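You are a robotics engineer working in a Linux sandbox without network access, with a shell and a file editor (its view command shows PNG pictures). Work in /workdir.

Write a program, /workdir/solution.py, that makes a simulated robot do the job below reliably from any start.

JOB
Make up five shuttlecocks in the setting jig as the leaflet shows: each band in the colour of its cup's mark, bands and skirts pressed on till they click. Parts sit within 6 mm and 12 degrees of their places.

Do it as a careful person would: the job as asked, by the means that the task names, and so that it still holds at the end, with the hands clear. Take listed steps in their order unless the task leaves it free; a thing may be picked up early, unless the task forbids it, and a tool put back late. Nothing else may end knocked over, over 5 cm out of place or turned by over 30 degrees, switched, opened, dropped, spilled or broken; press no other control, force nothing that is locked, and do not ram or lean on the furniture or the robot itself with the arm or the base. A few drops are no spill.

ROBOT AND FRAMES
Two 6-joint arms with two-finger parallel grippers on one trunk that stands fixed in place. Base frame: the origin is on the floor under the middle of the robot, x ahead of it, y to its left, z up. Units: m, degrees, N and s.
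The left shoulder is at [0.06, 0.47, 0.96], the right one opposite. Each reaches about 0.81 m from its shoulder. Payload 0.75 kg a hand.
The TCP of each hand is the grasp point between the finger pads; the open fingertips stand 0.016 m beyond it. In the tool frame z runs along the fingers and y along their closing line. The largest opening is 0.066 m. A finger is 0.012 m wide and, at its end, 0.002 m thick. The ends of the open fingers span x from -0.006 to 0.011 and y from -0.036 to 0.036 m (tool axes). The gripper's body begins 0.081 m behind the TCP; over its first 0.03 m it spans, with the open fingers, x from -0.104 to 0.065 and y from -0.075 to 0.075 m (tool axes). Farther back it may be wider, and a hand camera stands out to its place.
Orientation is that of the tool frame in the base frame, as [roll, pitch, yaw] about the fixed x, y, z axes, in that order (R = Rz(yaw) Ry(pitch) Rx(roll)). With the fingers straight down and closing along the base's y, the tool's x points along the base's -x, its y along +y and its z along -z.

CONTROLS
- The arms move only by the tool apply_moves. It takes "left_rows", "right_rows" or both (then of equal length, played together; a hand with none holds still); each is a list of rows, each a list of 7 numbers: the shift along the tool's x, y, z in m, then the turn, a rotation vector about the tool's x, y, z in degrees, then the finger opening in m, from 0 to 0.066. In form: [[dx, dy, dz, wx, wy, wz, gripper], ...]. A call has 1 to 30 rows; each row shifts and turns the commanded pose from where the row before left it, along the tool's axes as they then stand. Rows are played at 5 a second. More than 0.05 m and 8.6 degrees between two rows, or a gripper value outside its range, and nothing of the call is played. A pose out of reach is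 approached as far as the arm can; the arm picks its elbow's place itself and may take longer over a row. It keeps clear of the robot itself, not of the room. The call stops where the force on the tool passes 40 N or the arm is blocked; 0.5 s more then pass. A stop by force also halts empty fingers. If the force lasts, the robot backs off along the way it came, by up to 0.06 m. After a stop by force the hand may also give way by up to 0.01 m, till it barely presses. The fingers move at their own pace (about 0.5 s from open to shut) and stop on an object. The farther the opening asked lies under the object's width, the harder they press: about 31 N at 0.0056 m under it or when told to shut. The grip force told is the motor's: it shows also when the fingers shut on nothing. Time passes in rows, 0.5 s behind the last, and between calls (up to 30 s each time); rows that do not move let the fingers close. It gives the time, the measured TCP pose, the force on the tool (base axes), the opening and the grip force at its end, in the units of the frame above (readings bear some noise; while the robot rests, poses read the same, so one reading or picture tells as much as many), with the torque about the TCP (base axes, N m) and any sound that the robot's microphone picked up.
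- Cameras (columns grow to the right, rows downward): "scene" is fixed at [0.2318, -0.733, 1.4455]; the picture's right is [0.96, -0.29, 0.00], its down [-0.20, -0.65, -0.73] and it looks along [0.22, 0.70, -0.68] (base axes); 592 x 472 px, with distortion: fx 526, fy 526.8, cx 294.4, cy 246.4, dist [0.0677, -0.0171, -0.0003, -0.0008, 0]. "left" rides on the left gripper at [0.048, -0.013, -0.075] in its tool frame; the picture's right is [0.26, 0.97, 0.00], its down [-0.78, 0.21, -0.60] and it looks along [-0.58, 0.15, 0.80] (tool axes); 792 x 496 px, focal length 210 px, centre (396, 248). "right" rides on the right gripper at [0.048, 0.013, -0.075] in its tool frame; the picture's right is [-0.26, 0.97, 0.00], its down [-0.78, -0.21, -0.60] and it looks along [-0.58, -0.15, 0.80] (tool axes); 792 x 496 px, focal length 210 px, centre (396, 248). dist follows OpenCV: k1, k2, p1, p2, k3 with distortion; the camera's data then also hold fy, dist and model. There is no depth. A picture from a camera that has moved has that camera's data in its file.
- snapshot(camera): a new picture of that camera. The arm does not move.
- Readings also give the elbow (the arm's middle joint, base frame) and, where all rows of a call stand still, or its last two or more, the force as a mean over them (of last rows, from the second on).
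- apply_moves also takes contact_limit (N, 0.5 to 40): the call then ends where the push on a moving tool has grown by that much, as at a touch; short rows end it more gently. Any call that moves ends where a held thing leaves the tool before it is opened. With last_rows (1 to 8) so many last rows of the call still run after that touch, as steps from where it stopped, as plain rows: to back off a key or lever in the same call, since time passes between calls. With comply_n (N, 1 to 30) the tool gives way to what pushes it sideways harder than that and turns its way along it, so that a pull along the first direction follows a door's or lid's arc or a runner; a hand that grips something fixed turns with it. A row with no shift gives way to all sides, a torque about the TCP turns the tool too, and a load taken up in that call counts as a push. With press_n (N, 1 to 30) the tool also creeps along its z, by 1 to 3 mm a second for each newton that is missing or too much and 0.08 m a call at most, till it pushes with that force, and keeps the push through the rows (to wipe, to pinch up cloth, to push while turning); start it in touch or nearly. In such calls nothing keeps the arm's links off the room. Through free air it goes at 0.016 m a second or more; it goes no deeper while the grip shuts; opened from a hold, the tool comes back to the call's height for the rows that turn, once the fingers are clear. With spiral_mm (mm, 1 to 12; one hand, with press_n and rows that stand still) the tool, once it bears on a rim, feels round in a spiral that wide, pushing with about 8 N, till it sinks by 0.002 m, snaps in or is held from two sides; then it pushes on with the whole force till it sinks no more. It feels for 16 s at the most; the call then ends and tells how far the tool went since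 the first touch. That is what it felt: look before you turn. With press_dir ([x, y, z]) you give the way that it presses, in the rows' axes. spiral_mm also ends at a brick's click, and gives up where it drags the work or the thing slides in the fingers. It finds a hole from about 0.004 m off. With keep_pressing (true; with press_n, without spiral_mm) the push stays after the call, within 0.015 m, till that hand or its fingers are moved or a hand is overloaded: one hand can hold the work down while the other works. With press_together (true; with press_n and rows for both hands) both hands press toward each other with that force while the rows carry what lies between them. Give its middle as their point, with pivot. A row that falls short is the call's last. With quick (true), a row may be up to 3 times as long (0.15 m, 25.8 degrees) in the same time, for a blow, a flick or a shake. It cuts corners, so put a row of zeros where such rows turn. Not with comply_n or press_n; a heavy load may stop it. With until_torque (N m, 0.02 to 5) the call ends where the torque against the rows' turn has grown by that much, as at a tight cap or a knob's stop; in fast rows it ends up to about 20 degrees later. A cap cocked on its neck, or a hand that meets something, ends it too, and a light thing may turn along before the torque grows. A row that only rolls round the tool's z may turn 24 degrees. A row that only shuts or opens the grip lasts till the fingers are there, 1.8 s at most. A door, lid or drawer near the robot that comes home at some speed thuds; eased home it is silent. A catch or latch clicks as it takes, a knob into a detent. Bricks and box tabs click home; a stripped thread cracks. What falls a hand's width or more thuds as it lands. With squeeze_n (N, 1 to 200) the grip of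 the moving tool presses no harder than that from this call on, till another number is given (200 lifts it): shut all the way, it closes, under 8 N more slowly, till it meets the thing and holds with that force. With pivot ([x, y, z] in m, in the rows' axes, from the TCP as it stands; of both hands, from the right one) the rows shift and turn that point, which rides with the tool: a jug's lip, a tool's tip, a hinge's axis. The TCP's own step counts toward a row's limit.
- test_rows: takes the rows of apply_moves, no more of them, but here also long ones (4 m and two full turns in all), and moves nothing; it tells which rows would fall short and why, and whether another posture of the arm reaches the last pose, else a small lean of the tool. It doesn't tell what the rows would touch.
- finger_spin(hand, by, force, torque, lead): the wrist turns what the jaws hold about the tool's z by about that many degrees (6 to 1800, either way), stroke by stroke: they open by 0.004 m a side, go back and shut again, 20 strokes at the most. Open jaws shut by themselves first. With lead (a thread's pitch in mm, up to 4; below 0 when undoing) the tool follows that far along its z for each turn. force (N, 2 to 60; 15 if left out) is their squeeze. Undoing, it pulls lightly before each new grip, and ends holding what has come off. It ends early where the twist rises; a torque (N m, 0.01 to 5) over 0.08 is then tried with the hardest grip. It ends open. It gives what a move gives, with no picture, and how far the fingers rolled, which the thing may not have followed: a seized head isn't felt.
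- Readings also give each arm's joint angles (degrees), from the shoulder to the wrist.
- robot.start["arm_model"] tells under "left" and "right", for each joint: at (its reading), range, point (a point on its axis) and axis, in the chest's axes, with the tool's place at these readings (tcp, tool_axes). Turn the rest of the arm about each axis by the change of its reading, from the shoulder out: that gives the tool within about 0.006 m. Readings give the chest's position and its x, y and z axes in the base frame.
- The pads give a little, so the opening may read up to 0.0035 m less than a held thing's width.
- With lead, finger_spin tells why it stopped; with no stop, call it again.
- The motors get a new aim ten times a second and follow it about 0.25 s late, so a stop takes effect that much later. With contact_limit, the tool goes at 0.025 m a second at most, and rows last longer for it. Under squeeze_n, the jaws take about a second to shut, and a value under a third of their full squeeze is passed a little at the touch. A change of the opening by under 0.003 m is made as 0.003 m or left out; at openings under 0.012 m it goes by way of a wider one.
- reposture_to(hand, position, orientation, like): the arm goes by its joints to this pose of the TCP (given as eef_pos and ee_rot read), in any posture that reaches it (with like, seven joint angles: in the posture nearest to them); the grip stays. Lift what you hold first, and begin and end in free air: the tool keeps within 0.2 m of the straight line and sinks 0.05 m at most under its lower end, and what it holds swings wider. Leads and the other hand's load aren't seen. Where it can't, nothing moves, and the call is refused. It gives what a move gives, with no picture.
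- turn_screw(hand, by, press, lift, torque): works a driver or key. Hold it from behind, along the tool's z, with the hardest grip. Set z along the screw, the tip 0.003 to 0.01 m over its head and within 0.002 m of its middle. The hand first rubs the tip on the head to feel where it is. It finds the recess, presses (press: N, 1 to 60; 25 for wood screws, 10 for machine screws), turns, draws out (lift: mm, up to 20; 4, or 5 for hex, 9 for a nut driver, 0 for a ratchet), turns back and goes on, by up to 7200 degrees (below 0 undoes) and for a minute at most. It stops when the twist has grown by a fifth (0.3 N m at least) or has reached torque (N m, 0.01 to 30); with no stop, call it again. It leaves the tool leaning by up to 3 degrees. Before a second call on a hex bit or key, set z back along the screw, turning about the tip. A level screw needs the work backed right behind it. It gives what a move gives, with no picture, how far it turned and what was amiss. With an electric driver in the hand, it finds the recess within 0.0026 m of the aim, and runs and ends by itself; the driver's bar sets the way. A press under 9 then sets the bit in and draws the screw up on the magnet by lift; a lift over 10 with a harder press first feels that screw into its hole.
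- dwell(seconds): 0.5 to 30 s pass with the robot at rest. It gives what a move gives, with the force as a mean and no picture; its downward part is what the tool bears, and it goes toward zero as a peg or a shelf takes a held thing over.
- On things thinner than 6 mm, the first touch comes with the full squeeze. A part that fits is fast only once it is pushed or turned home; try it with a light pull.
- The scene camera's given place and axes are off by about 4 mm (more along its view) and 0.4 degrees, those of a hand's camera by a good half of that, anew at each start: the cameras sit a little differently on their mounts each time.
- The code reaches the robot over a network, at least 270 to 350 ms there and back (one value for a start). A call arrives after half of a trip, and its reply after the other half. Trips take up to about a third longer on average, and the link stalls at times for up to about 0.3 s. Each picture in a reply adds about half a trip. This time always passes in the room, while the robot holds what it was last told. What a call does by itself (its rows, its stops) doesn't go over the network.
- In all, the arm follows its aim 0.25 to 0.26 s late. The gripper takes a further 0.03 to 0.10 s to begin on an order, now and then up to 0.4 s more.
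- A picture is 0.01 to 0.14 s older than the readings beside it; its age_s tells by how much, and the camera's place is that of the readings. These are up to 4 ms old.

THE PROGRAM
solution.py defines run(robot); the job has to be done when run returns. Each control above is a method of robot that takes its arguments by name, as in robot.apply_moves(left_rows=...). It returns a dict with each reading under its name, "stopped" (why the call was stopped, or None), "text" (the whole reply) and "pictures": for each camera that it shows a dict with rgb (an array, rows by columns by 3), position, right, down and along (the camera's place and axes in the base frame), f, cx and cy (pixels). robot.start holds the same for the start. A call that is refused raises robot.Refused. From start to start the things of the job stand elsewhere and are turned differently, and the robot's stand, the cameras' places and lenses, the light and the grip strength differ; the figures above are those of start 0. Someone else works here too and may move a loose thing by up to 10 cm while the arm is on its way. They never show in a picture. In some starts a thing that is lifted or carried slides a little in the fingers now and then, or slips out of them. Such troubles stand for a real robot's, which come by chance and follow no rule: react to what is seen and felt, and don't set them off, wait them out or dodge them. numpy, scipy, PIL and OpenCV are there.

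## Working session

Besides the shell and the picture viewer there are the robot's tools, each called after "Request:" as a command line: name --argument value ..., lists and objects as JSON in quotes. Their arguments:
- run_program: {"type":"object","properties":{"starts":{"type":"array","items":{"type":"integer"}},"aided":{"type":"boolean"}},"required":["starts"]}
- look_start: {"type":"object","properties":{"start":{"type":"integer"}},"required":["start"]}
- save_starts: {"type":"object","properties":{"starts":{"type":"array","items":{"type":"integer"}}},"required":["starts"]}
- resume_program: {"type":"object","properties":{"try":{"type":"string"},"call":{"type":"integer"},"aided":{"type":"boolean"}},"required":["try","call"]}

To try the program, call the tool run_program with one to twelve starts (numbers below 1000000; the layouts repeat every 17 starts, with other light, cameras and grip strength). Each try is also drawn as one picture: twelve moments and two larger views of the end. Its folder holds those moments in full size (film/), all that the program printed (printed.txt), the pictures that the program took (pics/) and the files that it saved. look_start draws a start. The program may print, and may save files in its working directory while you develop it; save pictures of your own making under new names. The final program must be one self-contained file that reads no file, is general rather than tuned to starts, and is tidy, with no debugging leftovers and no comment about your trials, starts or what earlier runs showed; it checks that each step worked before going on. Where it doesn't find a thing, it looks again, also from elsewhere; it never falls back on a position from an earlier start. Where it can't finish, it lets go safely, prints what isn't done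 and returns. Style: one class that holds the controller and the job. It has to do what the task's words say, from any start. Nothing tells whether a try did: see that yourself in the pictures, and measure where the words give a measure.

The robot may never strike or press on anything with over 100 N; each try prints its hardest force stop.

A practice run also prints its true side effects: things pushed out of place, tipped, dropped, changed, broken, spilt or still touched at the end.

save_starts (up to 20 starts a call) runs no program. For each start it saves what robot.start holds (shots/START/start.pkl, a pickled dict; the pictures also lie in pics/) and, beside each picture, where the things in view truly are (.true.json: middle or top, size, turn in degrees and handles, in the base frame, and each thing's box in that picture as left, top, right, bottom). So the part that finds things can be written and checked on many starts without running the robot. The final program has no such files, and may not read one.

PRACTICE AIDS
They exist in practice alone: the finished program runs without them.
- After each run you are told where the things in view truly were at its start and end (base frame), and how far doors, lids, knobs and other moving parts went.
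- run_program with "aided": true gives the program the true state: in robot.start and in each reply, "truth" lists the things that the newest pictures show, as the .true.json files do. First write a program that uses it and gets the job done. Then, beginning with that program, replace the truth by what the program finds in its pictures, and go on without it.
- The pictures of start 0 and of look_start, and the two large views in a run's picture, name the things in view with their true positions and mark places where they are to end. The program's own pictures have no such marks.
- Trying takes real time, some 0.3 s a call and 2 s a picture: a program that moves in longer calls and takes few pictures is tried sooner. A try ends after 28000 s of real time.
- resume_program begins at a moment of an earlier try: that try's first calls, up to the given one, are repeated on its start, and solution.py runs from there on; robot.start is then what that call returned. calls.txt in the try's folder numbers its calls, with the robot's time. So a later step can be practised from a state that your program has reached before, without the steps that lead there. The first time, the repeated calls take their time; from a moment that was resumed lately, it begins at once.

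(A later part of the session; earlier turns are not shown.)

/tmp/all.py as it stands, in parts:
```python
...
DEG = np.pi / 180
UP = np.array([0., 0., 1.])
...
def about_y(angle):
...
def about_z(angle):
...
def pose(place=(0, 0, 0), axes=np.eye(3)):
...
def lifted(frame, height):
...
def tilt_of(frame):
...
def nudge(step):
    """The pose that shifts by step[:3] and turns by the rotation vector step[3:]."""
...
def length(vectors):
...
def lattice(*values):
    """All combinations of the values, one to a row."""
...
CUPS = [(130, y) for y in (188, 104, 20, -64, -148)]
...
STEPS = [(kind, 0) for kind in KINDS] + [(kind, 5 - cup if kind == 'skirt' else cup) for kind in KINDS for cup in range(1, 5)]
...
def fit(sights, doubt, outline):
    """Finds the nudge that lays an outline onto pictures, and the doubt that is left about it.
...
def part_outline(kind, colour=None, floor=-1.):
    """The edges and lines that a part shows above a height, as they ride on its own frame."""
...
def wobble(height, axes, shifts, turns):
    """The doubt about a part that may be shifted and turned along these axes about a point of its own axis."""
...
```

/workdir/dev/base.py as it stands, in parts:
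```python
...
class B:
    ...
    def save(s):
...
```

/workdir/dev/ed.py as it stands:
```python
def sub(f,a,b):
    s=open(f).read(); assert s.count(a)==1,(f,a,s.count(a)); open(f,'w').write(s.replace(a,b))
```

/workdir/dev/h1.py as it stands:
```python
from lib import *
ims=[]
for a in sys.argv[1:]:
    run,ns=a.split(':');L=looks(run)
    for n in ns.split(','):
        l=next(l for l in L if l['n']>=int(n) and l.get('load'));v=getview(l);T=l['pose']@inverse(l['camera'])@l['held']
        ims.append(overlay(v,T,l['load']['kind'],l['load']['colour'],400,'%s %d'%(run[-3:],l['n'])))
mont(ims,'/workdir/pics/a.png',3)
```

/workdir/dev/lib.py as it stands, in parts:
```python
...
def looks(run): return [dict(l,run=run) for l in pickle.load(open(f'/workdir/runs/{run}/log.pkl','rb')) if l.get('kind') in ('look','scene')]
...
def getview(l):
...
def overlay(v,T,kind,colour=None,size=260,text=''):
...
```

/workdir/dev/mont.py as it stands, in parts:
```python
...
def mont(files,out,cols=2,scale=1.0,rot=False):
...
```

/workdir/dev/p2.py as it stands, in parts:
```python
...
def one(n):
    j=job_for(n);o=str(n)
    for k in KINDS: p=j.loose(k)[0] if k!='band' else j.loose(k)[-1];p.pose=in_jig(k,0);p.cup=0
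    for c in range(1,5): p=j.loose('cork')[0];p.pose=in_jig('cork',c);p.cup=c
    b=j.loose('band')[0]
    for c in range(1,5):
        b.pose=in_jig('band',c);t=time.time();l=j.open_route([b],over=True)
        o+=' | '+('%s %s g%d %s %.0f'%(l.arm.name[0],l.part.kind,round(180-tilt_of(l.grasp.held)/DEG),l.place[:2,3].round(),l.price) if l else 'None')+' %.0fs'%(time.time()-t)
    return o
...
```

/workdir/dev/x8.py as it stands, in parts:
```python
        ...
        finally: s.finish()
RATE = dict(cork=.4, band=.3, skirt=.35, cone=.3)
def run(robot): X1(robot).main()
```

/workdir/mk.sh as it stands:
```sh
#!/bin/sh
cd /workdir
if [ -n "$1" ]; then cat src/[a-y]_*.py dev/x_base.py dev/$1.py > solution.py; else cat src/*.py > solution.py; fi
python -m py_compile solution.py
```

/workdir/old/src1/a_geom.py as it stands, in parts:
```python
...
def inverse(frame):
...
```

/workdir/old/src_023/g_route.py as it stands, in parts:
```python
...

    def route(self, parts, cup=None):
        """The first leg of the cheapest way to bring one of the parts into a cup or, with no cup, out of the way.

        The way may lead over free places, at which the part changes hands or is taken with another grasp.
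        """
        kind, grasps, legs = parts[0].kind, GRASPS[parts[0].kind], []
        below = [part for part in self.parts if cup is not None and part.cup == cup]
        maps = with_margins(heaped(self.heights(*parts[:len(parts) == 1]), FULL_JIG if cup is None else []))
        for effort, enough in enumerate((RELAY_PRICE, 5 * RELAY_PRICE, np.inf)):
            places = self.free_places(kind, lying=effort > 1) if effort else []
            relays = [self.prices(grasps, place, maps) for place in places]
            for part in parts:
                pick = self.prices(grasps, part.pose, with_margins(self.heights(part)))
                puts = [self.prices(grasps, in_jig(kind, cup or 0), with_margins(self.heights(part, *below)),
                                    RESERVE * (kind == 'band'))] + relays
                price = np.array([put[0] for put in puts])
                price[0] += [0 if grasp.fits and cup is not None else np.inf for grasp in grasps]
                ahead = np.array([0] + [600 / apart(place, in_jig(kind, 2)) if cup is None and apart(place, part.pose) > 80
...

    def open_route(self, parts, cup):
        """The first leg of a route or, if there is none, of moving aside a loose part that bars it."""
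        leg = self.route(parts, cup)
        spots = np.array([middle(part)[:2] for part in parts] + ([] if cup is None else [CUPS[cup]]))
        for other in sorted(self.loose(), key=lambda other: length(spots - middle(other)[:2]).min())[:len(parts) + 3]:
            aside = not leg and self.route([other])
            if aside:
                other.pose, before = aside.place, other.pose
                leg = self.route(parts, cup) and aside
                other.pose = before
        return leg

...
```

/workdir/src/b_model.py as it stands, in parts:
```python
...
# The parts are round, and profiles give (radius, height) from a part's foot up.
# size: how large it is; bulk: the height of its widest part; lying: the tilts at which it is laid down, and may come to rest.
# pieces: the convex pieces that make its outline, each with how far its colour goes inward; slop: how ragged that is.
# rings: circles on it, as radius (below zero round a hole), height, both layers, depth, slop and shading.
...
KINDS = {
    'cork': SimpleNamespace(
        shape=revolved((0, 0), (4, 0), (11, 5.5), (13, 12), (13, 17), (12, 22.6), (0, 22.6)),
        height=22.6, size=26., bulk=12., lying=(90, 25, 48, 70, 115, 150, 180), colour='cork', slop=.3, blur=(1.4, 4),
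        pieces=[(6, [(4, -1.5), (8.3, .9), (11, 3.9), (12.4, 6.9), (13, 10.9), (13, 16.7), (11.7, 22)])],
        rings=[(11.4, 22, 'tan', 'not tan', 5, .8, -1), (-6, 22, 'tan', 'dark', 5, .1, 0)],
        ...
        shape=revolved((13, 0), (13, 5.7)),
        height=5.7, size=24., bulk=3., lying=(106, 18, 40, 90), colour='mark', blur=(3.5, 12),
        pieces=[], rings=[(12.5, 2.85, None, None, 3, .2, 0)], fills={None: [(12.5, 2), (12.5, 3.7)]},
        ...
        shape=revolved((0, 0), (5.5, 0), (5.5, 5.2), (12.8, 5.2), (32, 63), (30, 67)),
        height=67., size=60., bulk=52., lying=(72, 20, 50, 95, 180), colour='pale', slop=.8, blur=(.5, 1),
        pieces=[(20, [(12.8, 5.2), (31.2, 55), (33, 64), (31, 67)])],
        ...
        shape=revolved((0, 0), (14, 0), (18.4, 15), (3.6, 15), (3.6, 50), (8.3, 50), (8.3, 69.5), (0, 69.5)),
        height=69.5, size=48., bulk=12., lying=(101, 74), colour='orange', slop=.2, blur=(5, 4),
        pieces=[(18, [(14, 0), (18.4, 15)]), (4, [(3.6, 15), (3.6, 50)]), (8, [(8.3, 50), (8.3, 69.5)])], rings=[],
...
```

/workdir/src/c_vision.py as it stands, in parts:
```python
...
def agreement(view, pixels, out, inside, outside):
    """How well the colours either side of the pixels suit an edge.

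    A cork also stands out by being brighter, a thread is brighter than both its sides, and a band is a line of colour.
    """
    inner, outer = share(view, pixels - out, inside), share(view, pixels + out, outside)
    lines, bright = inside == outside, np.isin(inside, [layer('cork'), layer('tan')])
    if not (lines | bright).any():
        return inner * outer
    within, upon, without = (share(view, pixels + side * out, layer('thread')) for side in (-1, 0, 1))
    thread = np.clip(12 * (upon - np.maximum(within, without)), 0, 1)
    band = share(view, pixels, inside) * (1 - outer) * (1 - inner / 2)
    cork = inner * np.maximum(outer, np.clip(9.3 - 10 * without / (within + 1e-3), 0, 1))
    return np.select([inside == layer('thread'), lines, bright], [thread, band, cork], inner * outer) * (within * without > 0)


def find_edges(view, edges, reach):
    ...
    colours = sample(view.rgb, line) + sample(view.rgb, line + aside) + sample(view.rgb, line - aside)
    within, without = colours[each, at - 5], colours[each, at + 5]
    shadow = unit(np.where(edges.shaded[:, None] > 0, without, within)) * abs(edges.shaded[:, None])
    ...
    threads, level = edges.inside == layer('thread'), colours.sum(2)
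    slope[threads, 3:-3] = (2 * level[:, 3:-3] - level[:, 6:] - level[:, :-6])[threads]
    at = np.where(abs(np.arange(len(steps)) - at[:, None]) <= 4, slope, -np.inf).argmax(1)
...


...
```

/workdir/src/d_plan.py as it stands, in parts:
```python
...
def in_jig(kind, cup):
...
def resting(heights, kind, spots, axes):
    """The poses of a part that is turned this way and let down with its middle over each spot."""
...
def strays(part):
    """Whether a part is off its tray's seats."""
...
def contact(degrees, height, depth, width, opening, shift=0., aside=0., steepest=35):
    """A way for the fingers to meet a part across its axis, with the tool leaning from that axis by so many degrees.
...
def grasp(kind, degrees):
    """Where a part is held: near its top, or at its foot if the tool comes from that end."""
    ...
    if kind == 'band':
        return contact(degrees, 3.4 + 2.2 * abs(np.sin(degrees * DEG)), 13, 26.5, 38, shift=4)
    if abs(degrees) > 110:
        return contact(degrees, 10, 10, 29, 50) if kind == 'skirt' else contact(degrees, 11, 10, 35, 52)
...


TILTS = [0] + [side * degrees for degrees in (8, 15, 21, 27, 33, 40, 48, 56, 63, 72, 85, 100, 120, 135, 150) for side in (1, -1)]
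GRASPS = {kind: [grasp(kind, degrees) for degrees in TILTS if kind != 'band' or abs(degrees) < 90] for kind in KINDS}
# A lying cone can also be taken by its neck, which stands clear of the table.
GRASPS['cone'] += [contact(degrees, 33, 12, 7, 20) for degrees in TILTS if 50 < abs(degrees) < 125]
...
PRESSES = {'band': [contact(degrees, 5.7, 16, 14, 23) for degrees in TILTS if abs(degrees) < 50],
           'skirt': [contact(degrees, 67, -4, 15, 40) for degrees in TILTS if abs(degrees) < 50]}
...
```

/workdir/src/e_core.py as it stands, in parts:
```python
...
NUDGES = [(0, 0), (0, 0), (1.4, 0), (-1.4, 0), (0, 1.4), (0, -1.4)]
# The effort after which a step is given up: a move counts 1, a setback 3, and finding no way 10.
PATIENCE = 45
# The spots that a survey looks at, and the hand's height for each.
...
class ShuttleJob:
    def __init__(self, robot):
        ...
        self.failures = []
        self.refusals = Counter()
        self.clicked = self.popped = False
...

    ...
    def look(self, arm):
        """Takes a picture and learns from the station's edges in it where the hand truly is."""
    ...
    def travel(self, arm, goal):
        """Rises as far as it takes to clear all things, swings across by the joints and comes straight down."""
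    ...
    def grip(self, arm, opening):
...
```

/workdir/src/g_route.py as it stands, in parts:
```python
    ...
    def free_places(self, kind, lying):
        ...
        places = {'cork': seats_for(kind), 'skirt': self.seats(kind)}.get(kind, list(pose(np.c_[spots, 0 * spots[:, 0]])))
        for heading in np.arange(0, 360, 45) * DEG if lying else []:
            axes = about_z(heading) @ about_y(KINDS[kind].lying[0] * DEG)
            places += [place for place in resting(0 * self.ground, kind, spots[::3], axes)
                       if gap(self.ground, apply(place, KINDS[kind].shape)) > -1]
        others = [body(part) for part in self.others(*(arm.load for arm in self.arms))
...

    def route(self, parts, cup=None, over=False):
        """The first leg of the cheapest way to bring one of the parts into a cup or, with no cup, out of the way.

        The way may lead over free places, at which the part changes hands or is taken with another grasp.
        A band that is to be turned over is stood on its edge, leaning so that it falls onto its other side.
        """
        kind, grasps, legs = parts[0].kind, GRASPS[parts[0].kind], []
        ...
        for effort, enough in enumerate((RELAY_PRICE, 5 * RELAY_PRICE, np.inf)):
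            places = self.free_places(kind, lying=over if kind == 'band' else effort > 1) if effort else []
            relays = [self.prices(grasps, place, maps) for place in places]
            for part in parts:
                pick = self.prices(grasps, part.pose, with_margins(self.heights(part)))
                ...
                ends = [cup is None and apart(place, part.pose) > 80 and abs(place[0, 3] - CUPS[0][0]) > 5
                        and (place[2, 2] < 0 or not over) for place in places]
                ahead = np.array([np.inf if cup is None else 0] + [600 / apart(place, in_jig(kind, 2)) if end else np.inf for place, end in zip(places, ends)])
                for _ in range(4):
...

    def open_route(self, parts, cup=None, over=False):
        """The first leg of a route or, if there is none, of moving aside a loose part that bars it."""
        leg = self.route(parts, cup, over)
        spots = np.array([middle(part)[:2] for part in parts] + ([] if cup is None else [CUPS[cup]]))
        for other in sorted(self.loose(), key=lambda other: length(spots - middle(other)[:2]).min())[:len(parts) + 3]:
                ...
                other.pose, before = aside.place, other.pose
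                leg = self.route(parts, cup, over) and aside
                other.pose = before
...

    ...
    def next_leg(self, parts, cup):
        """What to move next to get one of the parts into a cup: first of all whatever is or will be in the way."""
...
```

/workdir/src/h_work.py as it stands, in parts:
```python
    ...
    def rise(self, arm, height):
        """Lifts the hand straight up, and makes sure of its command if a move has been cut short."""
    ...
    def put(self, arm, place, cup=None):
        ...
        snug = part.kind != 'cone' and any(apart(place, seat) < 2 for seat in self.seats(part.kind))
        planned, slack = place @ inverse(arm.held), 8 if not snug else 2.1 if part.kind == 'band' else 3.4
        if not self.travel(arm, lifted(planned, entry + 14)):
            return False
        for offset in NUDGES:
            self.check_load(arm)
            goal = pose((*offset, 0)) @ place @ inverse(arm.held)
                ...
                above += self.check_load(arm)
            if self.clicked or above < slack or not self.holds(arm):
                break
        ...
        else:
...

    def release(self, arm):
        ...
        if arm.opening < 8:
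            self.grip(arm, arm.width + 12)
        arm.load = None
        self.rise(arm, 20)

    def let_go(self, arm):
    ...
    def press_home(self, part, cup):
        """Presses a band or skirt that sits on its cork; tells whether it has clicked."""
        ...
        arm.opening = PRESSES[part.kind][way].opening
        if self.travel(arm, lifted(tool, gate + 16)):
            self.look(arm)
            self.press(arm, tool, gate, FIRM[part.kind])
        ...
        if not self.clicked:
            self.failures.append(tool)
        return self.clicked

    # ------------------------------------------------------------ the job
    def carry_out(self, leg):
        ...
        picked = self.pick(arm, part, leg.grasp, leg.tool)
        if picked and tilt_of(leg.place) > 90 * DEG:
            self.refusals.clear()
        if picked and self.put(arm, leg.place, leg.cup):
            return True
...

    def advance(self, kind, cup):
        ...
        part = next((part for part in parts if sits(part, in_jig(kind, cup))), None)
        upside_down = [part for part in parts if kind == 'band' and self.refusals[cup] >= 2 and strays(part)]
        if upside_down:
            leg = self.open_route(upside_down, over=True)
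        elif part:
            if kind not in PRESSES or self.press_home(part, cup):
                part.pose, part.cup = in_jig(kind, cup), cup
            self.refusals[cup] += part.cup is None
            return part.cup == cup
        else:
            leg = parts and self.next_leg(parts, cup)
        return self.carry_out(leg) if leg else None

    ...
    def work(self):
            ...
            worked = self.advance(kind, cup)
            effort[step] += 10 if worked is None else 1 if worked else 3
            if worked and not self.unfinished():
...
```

View /workdir/pics/a.png

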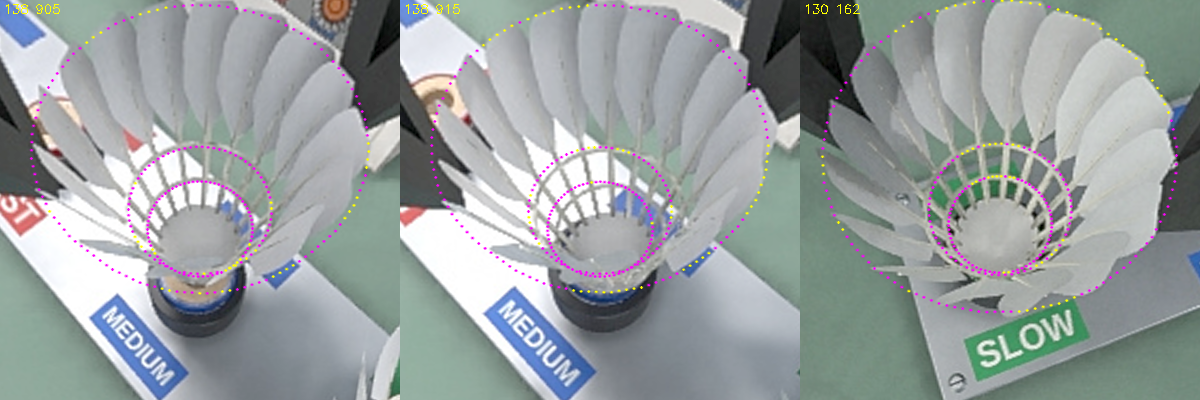

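```bash
cd /workdir/dev; export OMP_NUM_THREADS=1; cat > h5.py <<'E'
from lib import *
from multiprocessing import Pool
# foot error of in-hand skirt fits taken after a successful insertion
def data(run):
    if not os.path.exists(f'/workdir/runs/{run}/log.pkl'): return []
    L=[l for l in looks(run) if l['kind']=='look'];txt=open(f'/workdir/runs/{run}/log.txt').read();D=[]
    for l,nx in zip(L,L[1:]):
        if l.get('load') and l['load']['kind']=='skirt' and not nx.get('load') and 'put' in nx['tag'] and '[%d] PUT ok'%nx['n'] in txt:
            T=l['pose']@inverse(l['camera']);f=(T@l['held'])[:3,3];c=np.array(CUPS)[length(CUPS-f[:2]).argmin()]
            if length(c-f[:2])<5: D.append((l,T,np.r_[c,27]))
    return D
def one(d):
    l,T,c=d;v=getview(l);rng=np.random.default_rng(l['n']);E=[]
    for k in range(4):
        h=l['held'];h=pose(T[:3,:3].T@(c-(T@h)[:3,3]))@h
        h=h@pose(64*UP)@nudge(rng.normal(size=6)*(.6,.6,1.5,.7*DEG,1.3*DEG,0))@pose(-64*UP)
        m=fit([(v,inverse(l['camera'])@h)],wobble(64,h[:3,:3].T,(1,.3,2),(1.2,2,1)),part_outline('skirt'))
        P=T@h@nudge(m.step);E.append([*((P[:3,3]-c)@(T@h)[:3,:3]),m.quality,*((T@h)[:3,3]-c)])
    E=np.array(E)
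    return E,overlay(v,P,'skirt',None,300,'%s %d %s'%(l['run'][-3:],l['n'],np.round(E[-1,:4],1)))
if __name__=='__main__':
    D=sum([data(r) for r in sorted(os.listdir('/workdir/runs')) if r[:3] in('022','024','028','029','030','031')],[])
    with Pool(2) as P: R=P.map(one,D)
    A=np.array([r[0] for r in R])
    if not os.path.exists('/tmp/lowq%d.npy'%len(D)): np.save('/tmp/lowq%d.npy'%len(D),A[:,:,3].mean(1)<.33)
    low=np.load('/tmp/lowq%d.npy'%len(D))
    for nm,E in (('all',A),('low',A[low])):
        n=len(E);E=E.reshape(-1,7);r=length(E[:,:2]);print(nm,n,'mean',E[:,:4].mean(0),'sd',E[:,:3].std(0),'lateral pct',np.percentile(r,[50,90,97]),'prior',np.percentile(length(E[:,4:6]),[50,90]))
    mont([R[i][1] for i in np.argsort(-length(A[:,-1,:2]))[:8]],'/workdir/pics/a.png',4)
E
time python h5.py
```

```text
multiprocessing.pool.RemoteTraceback: 
"""
Traceback (most recent call last):
  File "/workdir/dev/h5.py", line 13, in one
    l,T,c=d;v=getview(l);rng=np.random.default_rng(l['n']);E=[]
              ~~~~~~~^^^
  File "/workdir/dev/lib.py", line 17, in getview
    rgb=raw(l)
  File "/workdir/dev/lib.py", line 14, in raw
    f=glob.glob(f"/workdir/runs/{l['run']}/p{l['n']:04d}.*") or [picmap(l['run'])[l['n']]]
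                                                                 ~~~~~~~~~~~~~~~~^^^^^^^^
KeyError: 285
"""

The above exception was the direct cause of the following exception:

Traceback (most recent call last):
  File "/workdir/dev/h5.py", line 23, in <module>
    with Pool(2) as P: R=P.map(one,D)
                         ~~~~~^^^^^^^
KeyError: 285

real	0m12.283s
user	0m21.050s
sys	0m0.808s
```

View /workdir/pics/a.png

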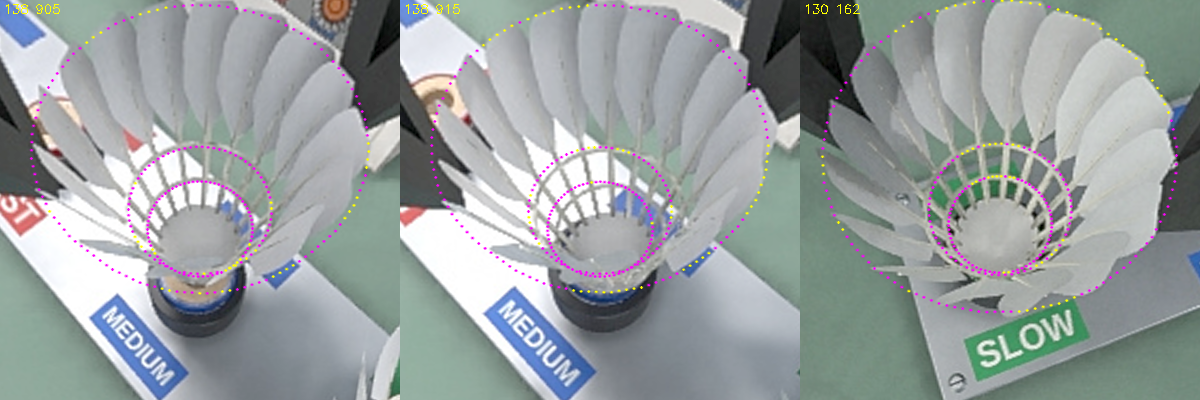

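```bash
cd /workdir/dev; export OMP_NUM_THREADS=1; sed -i "s/if length(c-f\[:2\])<5: D/if length(c-f[:2])<5 and glob.glob(f\"\/workdir\/runs\/{run}\/p{l['n']:04d}.*\"): D/" h5.py; time python h5.py
```

```text
all 71 mean [-0.26 -0.15 -0.16  0.47] sd [1.17 0.56 0.81] lateral pct [0.81 1.58 2.61] prior [1.48 2.88]
low 3 mean [ 2.32 -0.63  0.45  0.29] sd [3.1  1.33 1.72] lateral pct [2.16 7.26 9.39] prior [2.1  2.86]
real	0m11.324s
user	0m20.501s
sys	0m0.816s
```

View /workdir/pics/a.png

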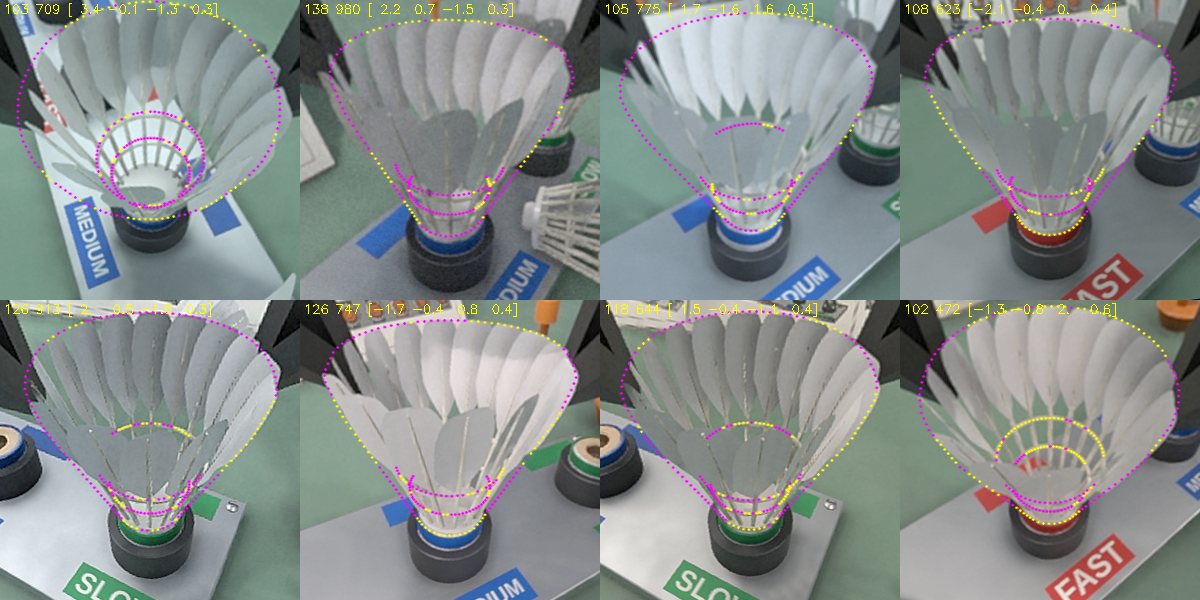

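```bash
cd /workdir; V=1 ./sum.sh $(ls runs/*/log.txt | cut -d/ -f2 | grep -E '^02[489]') | grep -E ' skirt .*>([0-4]|\[130)' | grep -v DROPPED | python -c "
import sys,re
for l in sys.stdin:
    g=re.search(r' g(\d+)',l).group(1)
    ps=re.findall(r'q(0\.\d) w[^P]*P(-?[\d.]+)/\d+ L\[(\S+) (\S+) (\S+)\]',l)
    print(l.split()[1]+g+':'+','.join('%s/%.1f'%(p[0][1:],float(p[1])+float(p[4])) for p in ps)+('F' if re.search(r'FAILED',l) else ''),end=' ')
"
```

```text
L48:.3/0.7 L21:.5/1.3 R27:.3/0.4 L40:.3/1.3 L21:.4/0.9 L8:.4/1.1 L0:.4/1.5 L21:.4/0.5 R15:.5/1.1 L21:.4/0.4 R15:.3/4.3,.3/5.1,.3/-0.7 L21:.4/0.2F L8:.4/4.7,.5/1.2 L0:.4/1.0 L21:.4/0.6 R48:.2/-1.7F R56:.4/1.3 L33:.3/0.5 L21:.5/0.0 L8:.5/-0.6 L8:.4/1.5 L15:.5/1.2 R21:.4/0.6 L15:.5/0.7 R15:.5/1.0 L33:.2/0.9 L15:.4/0.8 L0:.4/0.6 L21:.4/0.7 R48:.2/1.0F R21:.5/0.8 L40:.3/0.3 L21:.5/0.7 L8:.4/2.4,.4/2.3,.3/2.9,.3/2.8,.4/3.0,.3/2.3,.4/0.5F L8:.5/0.2 L0:.4/0.9 L21:.5/5.2,.5/0.7 R15:.5/0.5 L21:.4/0.8 R8:.3/0.7 L21:.4/4.7,.5/0.8 L8:.4/0.6 L0:.4/1.2 L33:.4/1.0 R33:.2/1.0 L33:.3/0.7 L21:.4/4.5,.5/1.0 L8:.5/5.5,.5/0.7 L0:.4/1.4 L33:.3/0.2 R33:.3/0.6 L33:.3/0.5 L21:.4/0.8 L8:.5/1.6 L48:.3/1.6 L21:.5/1.7 L21:.4/4.9,.5/0.3 L0:.4/1.2 L40:.3/1.5 L40:.4/0.4 R33:.3/-0.3 L40:.4/-0.1 L21:.4/7.7,.5/0.5 L0:.5/0.6F L0:.4/1.1 L0:.4/4.1,.4/0.7 L0:.4/1.0 L0:.4/0.9 L21:.4/1.0 R8:.4/0.6 R8:.2/3.1F L40:.3/0.0 L21:.4/0.6 R27:.5/1.8 R40:.4/1.4 
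```

```bash
cd /workdir/dev; export OMP_NUM_THREADS=1; python - <<'E'
from ed import sub
f='../src/c_vision.py'
sub(f,'''    thread = np.clip(12 * (upon - np.maximum(within, without)), 0, 1)
''','''    glare = np.minimum(within, without)
    thread = np.clip(12 * np.where(glare > .85, glare - upon, upon - np.maximum(within, without)), 0, 1)
''')
sub(f,"= (2 * level[:, 3:-3] - level[:, 6:] - level[:, :-6])[threads]","= abs(2 * level[:, 3:-3] - level[:, 6:] - level[:, :-6])[threads]")
sub(f,'''    A cork also stands out by being brighter, a thread is brighter than both its sides, and a band is a line of colour.
''','''    A cork also stands out by being brighter, and a band is a line of colour. A thread is brighter than both its
    sides, unless they glare.
''')
E
python h5.py; python h1.py 029_start138:905,915 024_start103:709
```

```text
all 71 mean [-0.28 -0.15 -0.14  0.46] sd [1.16 0.57 0.81] lateral pct [0.8  1.59 2.34] prior [1.48 2.88]
low 3 mean [ 2.22 -0.63  0.54  0.28] sd [3.16 1.38 1.62] lateral pct [2.03 7.73 9.44] prior [2.1  2.86]
```

View /workdir/pics/a.png

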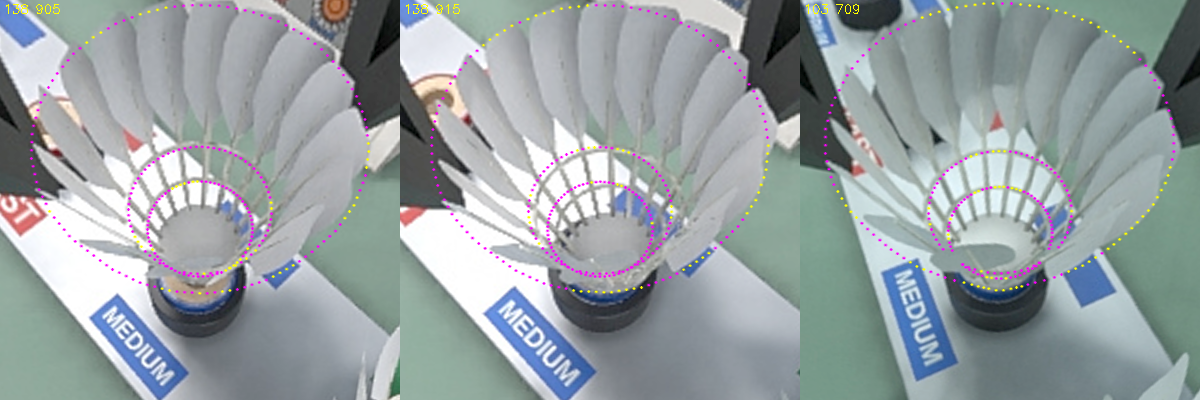

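```bash
cd /workdir/dev; export OMP_NUM_THREADS=1; cp ../src/c_vision.py /tmp/cv.py
try(){ cp /tmp/cv.py ../src/c_vision.py; python - "$1" <<'E'
import sys;from ed import sub
sub('../src/c_vision.py',"np.where(glare > .85, glare - upon, upon - np.maximum(within, without))",sys.argv[1])
E
echo "$1"; python h5.py; }
try "np.maximum((glare > .6) * (glare - upon), upon - np.maximum(within, without))"
try "np.maximum((glare > .72) * (glare - upon), upon - np.maximum(within, without))"
try "np.maximum((glare > .6) * share(view, pixels, layer('pale')) * (glare - upon), upon - np.maximum(within, without))"
try "np.maximum(share(view, pixels, layer('pale')) * (glare - upon), upon - np.maximum(within, without))"
cp /tmp/cv.py ../src/c_vision.py
```

```text
np.maximum((glare > .6) * (glare - upon), upon - np.maximum(within, without))
all 71 mean [-0.38 -0.11 -0.17  0.47] sd [0.73 0.5  0.78] lateral pct [0.77 1.49 2.02] prior [1.48 2.88]
low 3 mean [ 1.04  0.02 -0.07  0.31] sd [0.98 0.89 1.47] lateral pct [1.4  2.43 2.98] prior [2.1  2.86]
np.maximum((glare > .72) * (glare - upon), upon - np.maximum(within, without))
all 71 mean [-0.38 -0.12 -0.14  0.47] sd [0.74 0.48 0.8 ] lateral pct [0.78 1.43 1.97] prior [1.48 2.88]
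low 3 mean [ 0.67 -0.06  0.35  0.31] sd [1.35 0.93 1.8 ] lateral pct [1.4  2.26 2.91] prior [2.1  2.86]
np.maximum((glare > .6) * share(view, pixels, layer('pale')) * (glare - upon), upon - np.maximum(within, without))
all 71 mean [-0.32 -0.13 -0.16  0.46] sd [0.94 0.52 0.77] lateral pct [0.74 1.48 1.97] prior [1.48 2.88]
low 3 mean [ 1.94 -0.35 -0.04  0.29] sd [2.35 1.22 1.38] lateral pct [1.68 2.96 7.55] prior [2.1  2.86]
np.maximum(share(view, pixels, layer('pale')) * (glare - upon), upon - np.maximum(within, without))
all 71 mean [-0.31 -0.15 -0.13  0.46] sd [1.09 0.6  0.79] lateral pct [0.8  1.52 2.24] prior [1.48 2.88]
low 3 mean [ 2.89 -1.11  0.26  0.27] sd [2.73 1.55 1.4 ] lateral pct [2.3  7.49 9.13] prior [2.1  2.86]
```

```bash
cd /workdir/dev; export OMP_NUM_THREADS=1; python - <<'E'
from ed import sub
f='../src/c_vision.py'
sub(f,"np.where(glare > .85, glare - upon, upon - np.maximum(within, without))","np.maximum(upon - np.maximum(within, without), (glare > .7) * (glare - upon))")
sub(f,"sides, unless they glare.","sides, or darker where they glare.")
f='../src/b_model.py'
sub(f,"# size: how large it is; bulk: the height of its widest part; lying: the tilts at which it is laid down, and may come to rest.\n",
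      "# size: how large it is; bulk: the height of its widest part.\n# lying: the tilts at which it may come to rest; laid: those at which it is laid down on purpose.\n")
sub(f,"lying=(90, 25, 48, 70, 115, 150, 180), colour='cork', slop=.3, blur=(1.4, 4),","lying=(25, 48, 70, 90, 115, 150, 180), laid=(88, 112),\n        colour='cork', slop=.3, blur=(1.4, 4),")
sub(f,"lying=(106, 18, 40, 90),","lying=(18, 40, 74, 90), laid=(74,),")
sub(f,"lying=(72, 20, 50, 95, 180),","lying=(20, 50, 72, 95, 180), laid=(72,),")
sub(f,"lying=(101, 74),","lying=(74, 101), laid=(101,),")
f='../src/d_plan.py'
sub(f,'''        return contact(degrees, 3.4 + 2.2 * abs(np.sin(degrees * DEG)), 13, 26.5, 38, shift=4)
''','''        end = np.sign(90 - abs(degrees))
        return contact(degrees, 2.85 + end * (.55 + 2.2 * abs(np.sin(degrees * DEG))), 13, 26.5, 38, shift=4 * end)
''')
sub(f,'''TILTS = [0] + [side * degrees for degrees in (8, 15, 21, 27, 33, 40, 48, 56, 63, 72, 85, 100, 120, 135, 150) for side in (1, -1)]
GRASPS = {kind: [grasp(kind, degrees) for degrees in TILTS if kind != 'band' or abs(degrees) < 90] for kind in KINDS}
''','''TILTS = [0] + [side * degrees for degrees in (8, 15, 21, 27, 33, 40, 48, 56, 70, 85, 100, 117, 132, 146, 160)
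               for side in (1, -1)]
GRASPS = {kind: [grasp(kind, degrees) for degrees in TILTS] for kind in KINDS}
''')
f='../src/g_route.py'
sub(f,'''        for heading in np.arange(0, 360, 45) * DEG if lying else []:
            axes = about_z(heading) @ about_y(KINDS[kind].lying[0] * DEG)
            places += [place for place in resting(0 * self.ground, kind, spots[::3], axes)
''','''        for heading, tilt in lattice(np.arange(0, 360, 45), KINDS[kind].laid) * DEG if lying else []:
            places += [place for place in resting(0 * self.ground, kind, spots[::3], about_z(heading) @ about_y(tilt))
''')
sub(f,"def route(self, parts, cup=None, over=False):","def route(self, parts, cup=None):")
sub(f,"        A band that is to be turned over is stood on its edge, leaning so that it falls onto its other side.\n","")
sub(f,"lying=over if kind == 'band' else effort > 1","lying=effort > 1")
sub(f,''' > 5
                        and (place[2, 2] < 0 or not over) for place in places]''',''' > 5
                        for place in places]''')
sub(f,"def open_route(self, parts, cup=None, over=False):","def open_route(self, parts, cup):")
sub(f,"leg = self.route(parts, cup, over)\n","leg = self.route(parts, cup)\n")
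sub(f,"self.route(parts, cup, over) and aside","self.route(parts, cup) and aside")
f='../src/h_work.py'
sub(f,'''        upside_down = [part for part in parts if kind == 'band' and self.refusals[cup] >= 2 and strays(part)]
        if upside_down:
            leg = self.open_route(upside_down, over=True)
        elif part:
            if kind not in PRESSES or self.press_home(part, cup):
                part.pose, part.cup = in_jig(kind, cup), cup
            self.refusals[cup] += part.cup is None
            return part.cup == cup
        else:
            leg = parts and self.next_leg(parts, cup)
''','''        if part and kind == 'band' and self.refusals >= 2:
            part.pose = in_jig(kind, cup) @ pose(KINDS[kind].height * UP, about_y(np.pi))
        elif part:
            if kind not in PRESSES or self.press_home(part, cup):
                part.pose, part.cup = in_jig(kind, cup), cup
            return part.cup == cup
        leg = parts and self.next_leg(parts, cup)
''')
sub(f,'''        if picked and tilt_of(leg.place) > 90 * DEG:
            self.refusals.clear()
''','''        if picked and part.kind == 'band':
            self.refusals = 0
''')
sub(f,'''            self.failures.append(tool)
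        return self.clicked''','''            self.failures.append(tool)
            self.refusals += 1
        return self.clicked''')
sub('../src/e_core.py',"self.refusals = Counter()","self.refusals = 0")
sub(f,'''        planned, slack = place @ inverse(arm.held), 8 if not snug else 2.1 if part.kind == 'band' else 3.4
''','''        planned = place @ inverse(arm.held)
''')
sub(f,"        for offset in NUDGES:\n","        for attempt, offset in enumerate(NUDGES):\n")
sub(f,"above < slack or","above < (2.1 + .3 * attempt if snug else 8) or")
sub(f,'''            self.grip(arm, arm.width + 12)
        arm.load = None
        self.rise(arm, 20)
''','''            self.grip(arm, arm.width + 12)
        tall, arm.load = arm.load and arm.load.kind == 'skirt', None
        self.rise(arm, 34 if tall else 20)
''')
sub(f,'''        if self.travel(arm, lifted(tool, gate + 16)):
            self.look(arm)''','''        if self.travel(arm, lifted(tool, gate + 16)) and arm.width < arm.opening + 4:
            self.look(arm)''')
sub('p2.py',"b.pose=in_jig('band',c);t=time.time();l=j.open_route([b],over=True)","b.pose=in_jig('band',c)@pose(5.7*UP,about_y(np.pi));t=time.time();l=j.next_leg([b],c)")
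E
python p2.py; (python p1.py 029_start137:507  029_start130:620 > /tmp/pa.txt 2>&1 &) ; python p1.py 029_start132:515 029_start136:1400; sleep 15; cat /tmp/pa.txt
```

```text
0 | l band g117 [54. 50.] 39 2s | l band g132 [54. 50.] 39 3s | r band g117 [  55. -198.] 31 3s | r band g117 [  55. -198.] 32 3s
1 | r band g117 [ 55. -73.] 28 3s | r band g117 [ 55. -73.] 29 3s | r band g117 [  55. -323.] 29 3s | r band g117 [  55. -323.] 28 3s
2 | r band g117 [  59. -102.] 27 3s | r band g117 [  59. -102.] 28 3s | r band g117 [ 220. -313.] 28 3s | r band g117 [ 220. -313.] 27 3s
3 | l band g117 [ 57. -72.] 35 3s | l band g117 [ 57. -72.] 35 3s | r band g117 [  55. -298.] 27 3s | r band g117 [  55. -298.] 27 3s
4 | r band g132 [ 138. -308.] 28 3s | r band g132 [ 138. -308.] 29 3s | r band g117 [ 142. -312.] 29 3s | r band g117 [ 142. -312.] 28 3s
5 | r band g117 [  59. -327.] 27 3s | r band g117 [  59. -327.] 27 3s | r band g117 [  59. -327.] 28 3s | r band g117 [  57. -322.] 28 3s
6 | r band g117 [  60. -100.] 30 3s | r band g117 [ 55. -23.] 29 3s | r band g117 [ 55. -23.] 29 3s | r band g117 [ 55. -23.] 28 3s
7 | l band g117 [ 57. -22.] 37 2s | l band g117 [ 57. -22.] 37 2s | r band g117 [  55. -323.] 32 2s | r band g117 [  55. -323.] 33 2s
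8 | r band g117 [  57. -247.] 28 3s | r band g117 [  57. -247.] 28 3s | r band g117 [ 220. -307.] 28 3s | r band g117 [ 220. -307.] 27 3s
9 | r band g117 [  57. -247.] 27 3s | r band g117 [  57. -247.] 27 3s | r band g117 [  57. -247.] 28 3s | r band g117 [  59. -102.] 28 3s
10 | r band g117 [  59. -102.] 27 3s | r band g117 [  59. -102.] 28 3s | r band g117 [  59. -102.] 28 3s | r band g117 [  59. -102.] 28 3s
11 | r band g117 [ 57. -78.] 30 2s | l band g117 [57.  3.] 30 2s | l band g132 [ 57. -72.] 32 2s | r band g117 [ 55. -73.] 34 2s
12 | r band g117 [  57. -147.] 28 3s | r band g117 [  57. -147.] 29 3s | r band g117 [ 59. -77.] 29 3s | r band g117 [ 59. -77.] 29 3s
13 | l band g117 [55. 73.] 38 2s | l band g117 [55. 73.] 37 2s | l band g117 [55. 73.] 45 2s | r band g117 [  57. -397.] 37 2s
14 | r band g117 [  55. -273.] 27 2s | r band g117 [  55. -273.] 27 2s | r band g117 [  55. -273.] 28 2s | r band g117 [  55. -273.] 28 2s
15 | r band g117 [  55. -323.] 27 3s | r band g117 [  55. -323.] 27 3s | r band g117 [  55. -323.] 28 3s | r band g117 [  55. -323.] 28 3s
16 | l band g117 [55. 73.] 39 2s | l band g132 [57.  3.] 41 2s | r band g117 [  55. -323.] 30 2s | r band g132 [  57. -328.] 29 2s
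029_start132:515 21 left 0 9s Lcor(57,-13)/132:38 Rcor4/33:13 Lban1/21:4 Rban(57,-75)/15:9 Lban2/21:2 Rban3/27:6 Rban4/15:2 Lski(130,-64)/33:11 Rski4/33:3 press:0.7 Lski3/33:5 press:1.9 Lski2/21:1 press:0.9 Lski1/8:-0 press:0.4 Rcon(57,-50)/21:7 Lcon1/21:1 Rcon2/48:7 Rcon3/33:4 Rcon4/21:2
029_start136:1400 19 left 0 9s Rban2/27:3 Rban3/8:3 Rban4/0:2 Lski(130,20)/21:7 Rski4/27:2 press:0.1 Lski3/40:5 press:0.5 Lski2/21:1 press:0.9 Lski(20,392)/56:8 Lski1/8:-1 press:0.3 Rcon(57,0)/15:6 Lcon1/15:1 Rcon2/27:4 Rcon3/15:2 Rcon(49,-392)/100:20 Rcon4/48:11
029_start137:507 21 left 0 10s Lcor(49,-17)/146:34 Rcor(49,-392)/85:17 Rcor4/33:9 Lban1/27:5 Rban2/8:3 Rban3/0:2 Rban4/0:1 Lski(130,20)/21:5 Rski4/15:1 press:0.0 Lski(130,20)/21:6 Rski3/15:1 press:0.1 Lski2/21:1 press:0.4 Lski1/8:-0 press:0.2 Rcon1/27:3 Rcon2/15:1 Rcon3/0:1 Rcon4/8:1
029_start130:620 22 left 0 9s Rcor(68,-400)/146:31 Rcor(140,-368)/100:19 Rcor4/33:10 Lban1/21:4 Rban2/27:7 Rban3/15:3 Rban4/8:2 Lski(130,20)/21:8 Rski4/33:3 press:0.2 Lski3/40:5 press:0.6 Lski2/40:6 press:1.0 Lski(20,392)/70:14 Lski1/8:-0 press:0.3 Rcon(57,0)/15:6 Lcon1/15:1 Rcon2/33:4 Rcon3/15:2 Rcon4/27:3
```

```bash
cd /workdir/dev; python - <<'E'
from ed import sub
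sub('../src/e_core.py',"finding no way 10.\nPATIENCE = 45","finding no way 15.\nPATIENCE = 70")
sub('../src/h_work.py',"10 if worked is None","15 if worked is None")
s=open('x8.py').read()
s=s.replace("RATE = dict(cork=.4, band=.3, skirt=.35, cone=.3)","RATE = dict(cork=.75, band=.85, skirt=0, cone=0)\ndel STEPS[12:]")
open('x11.py','w').write(s)
E
cd ..; ./mk.sh x11 && cp -r src old/src_030
```

```text
(no output)
```

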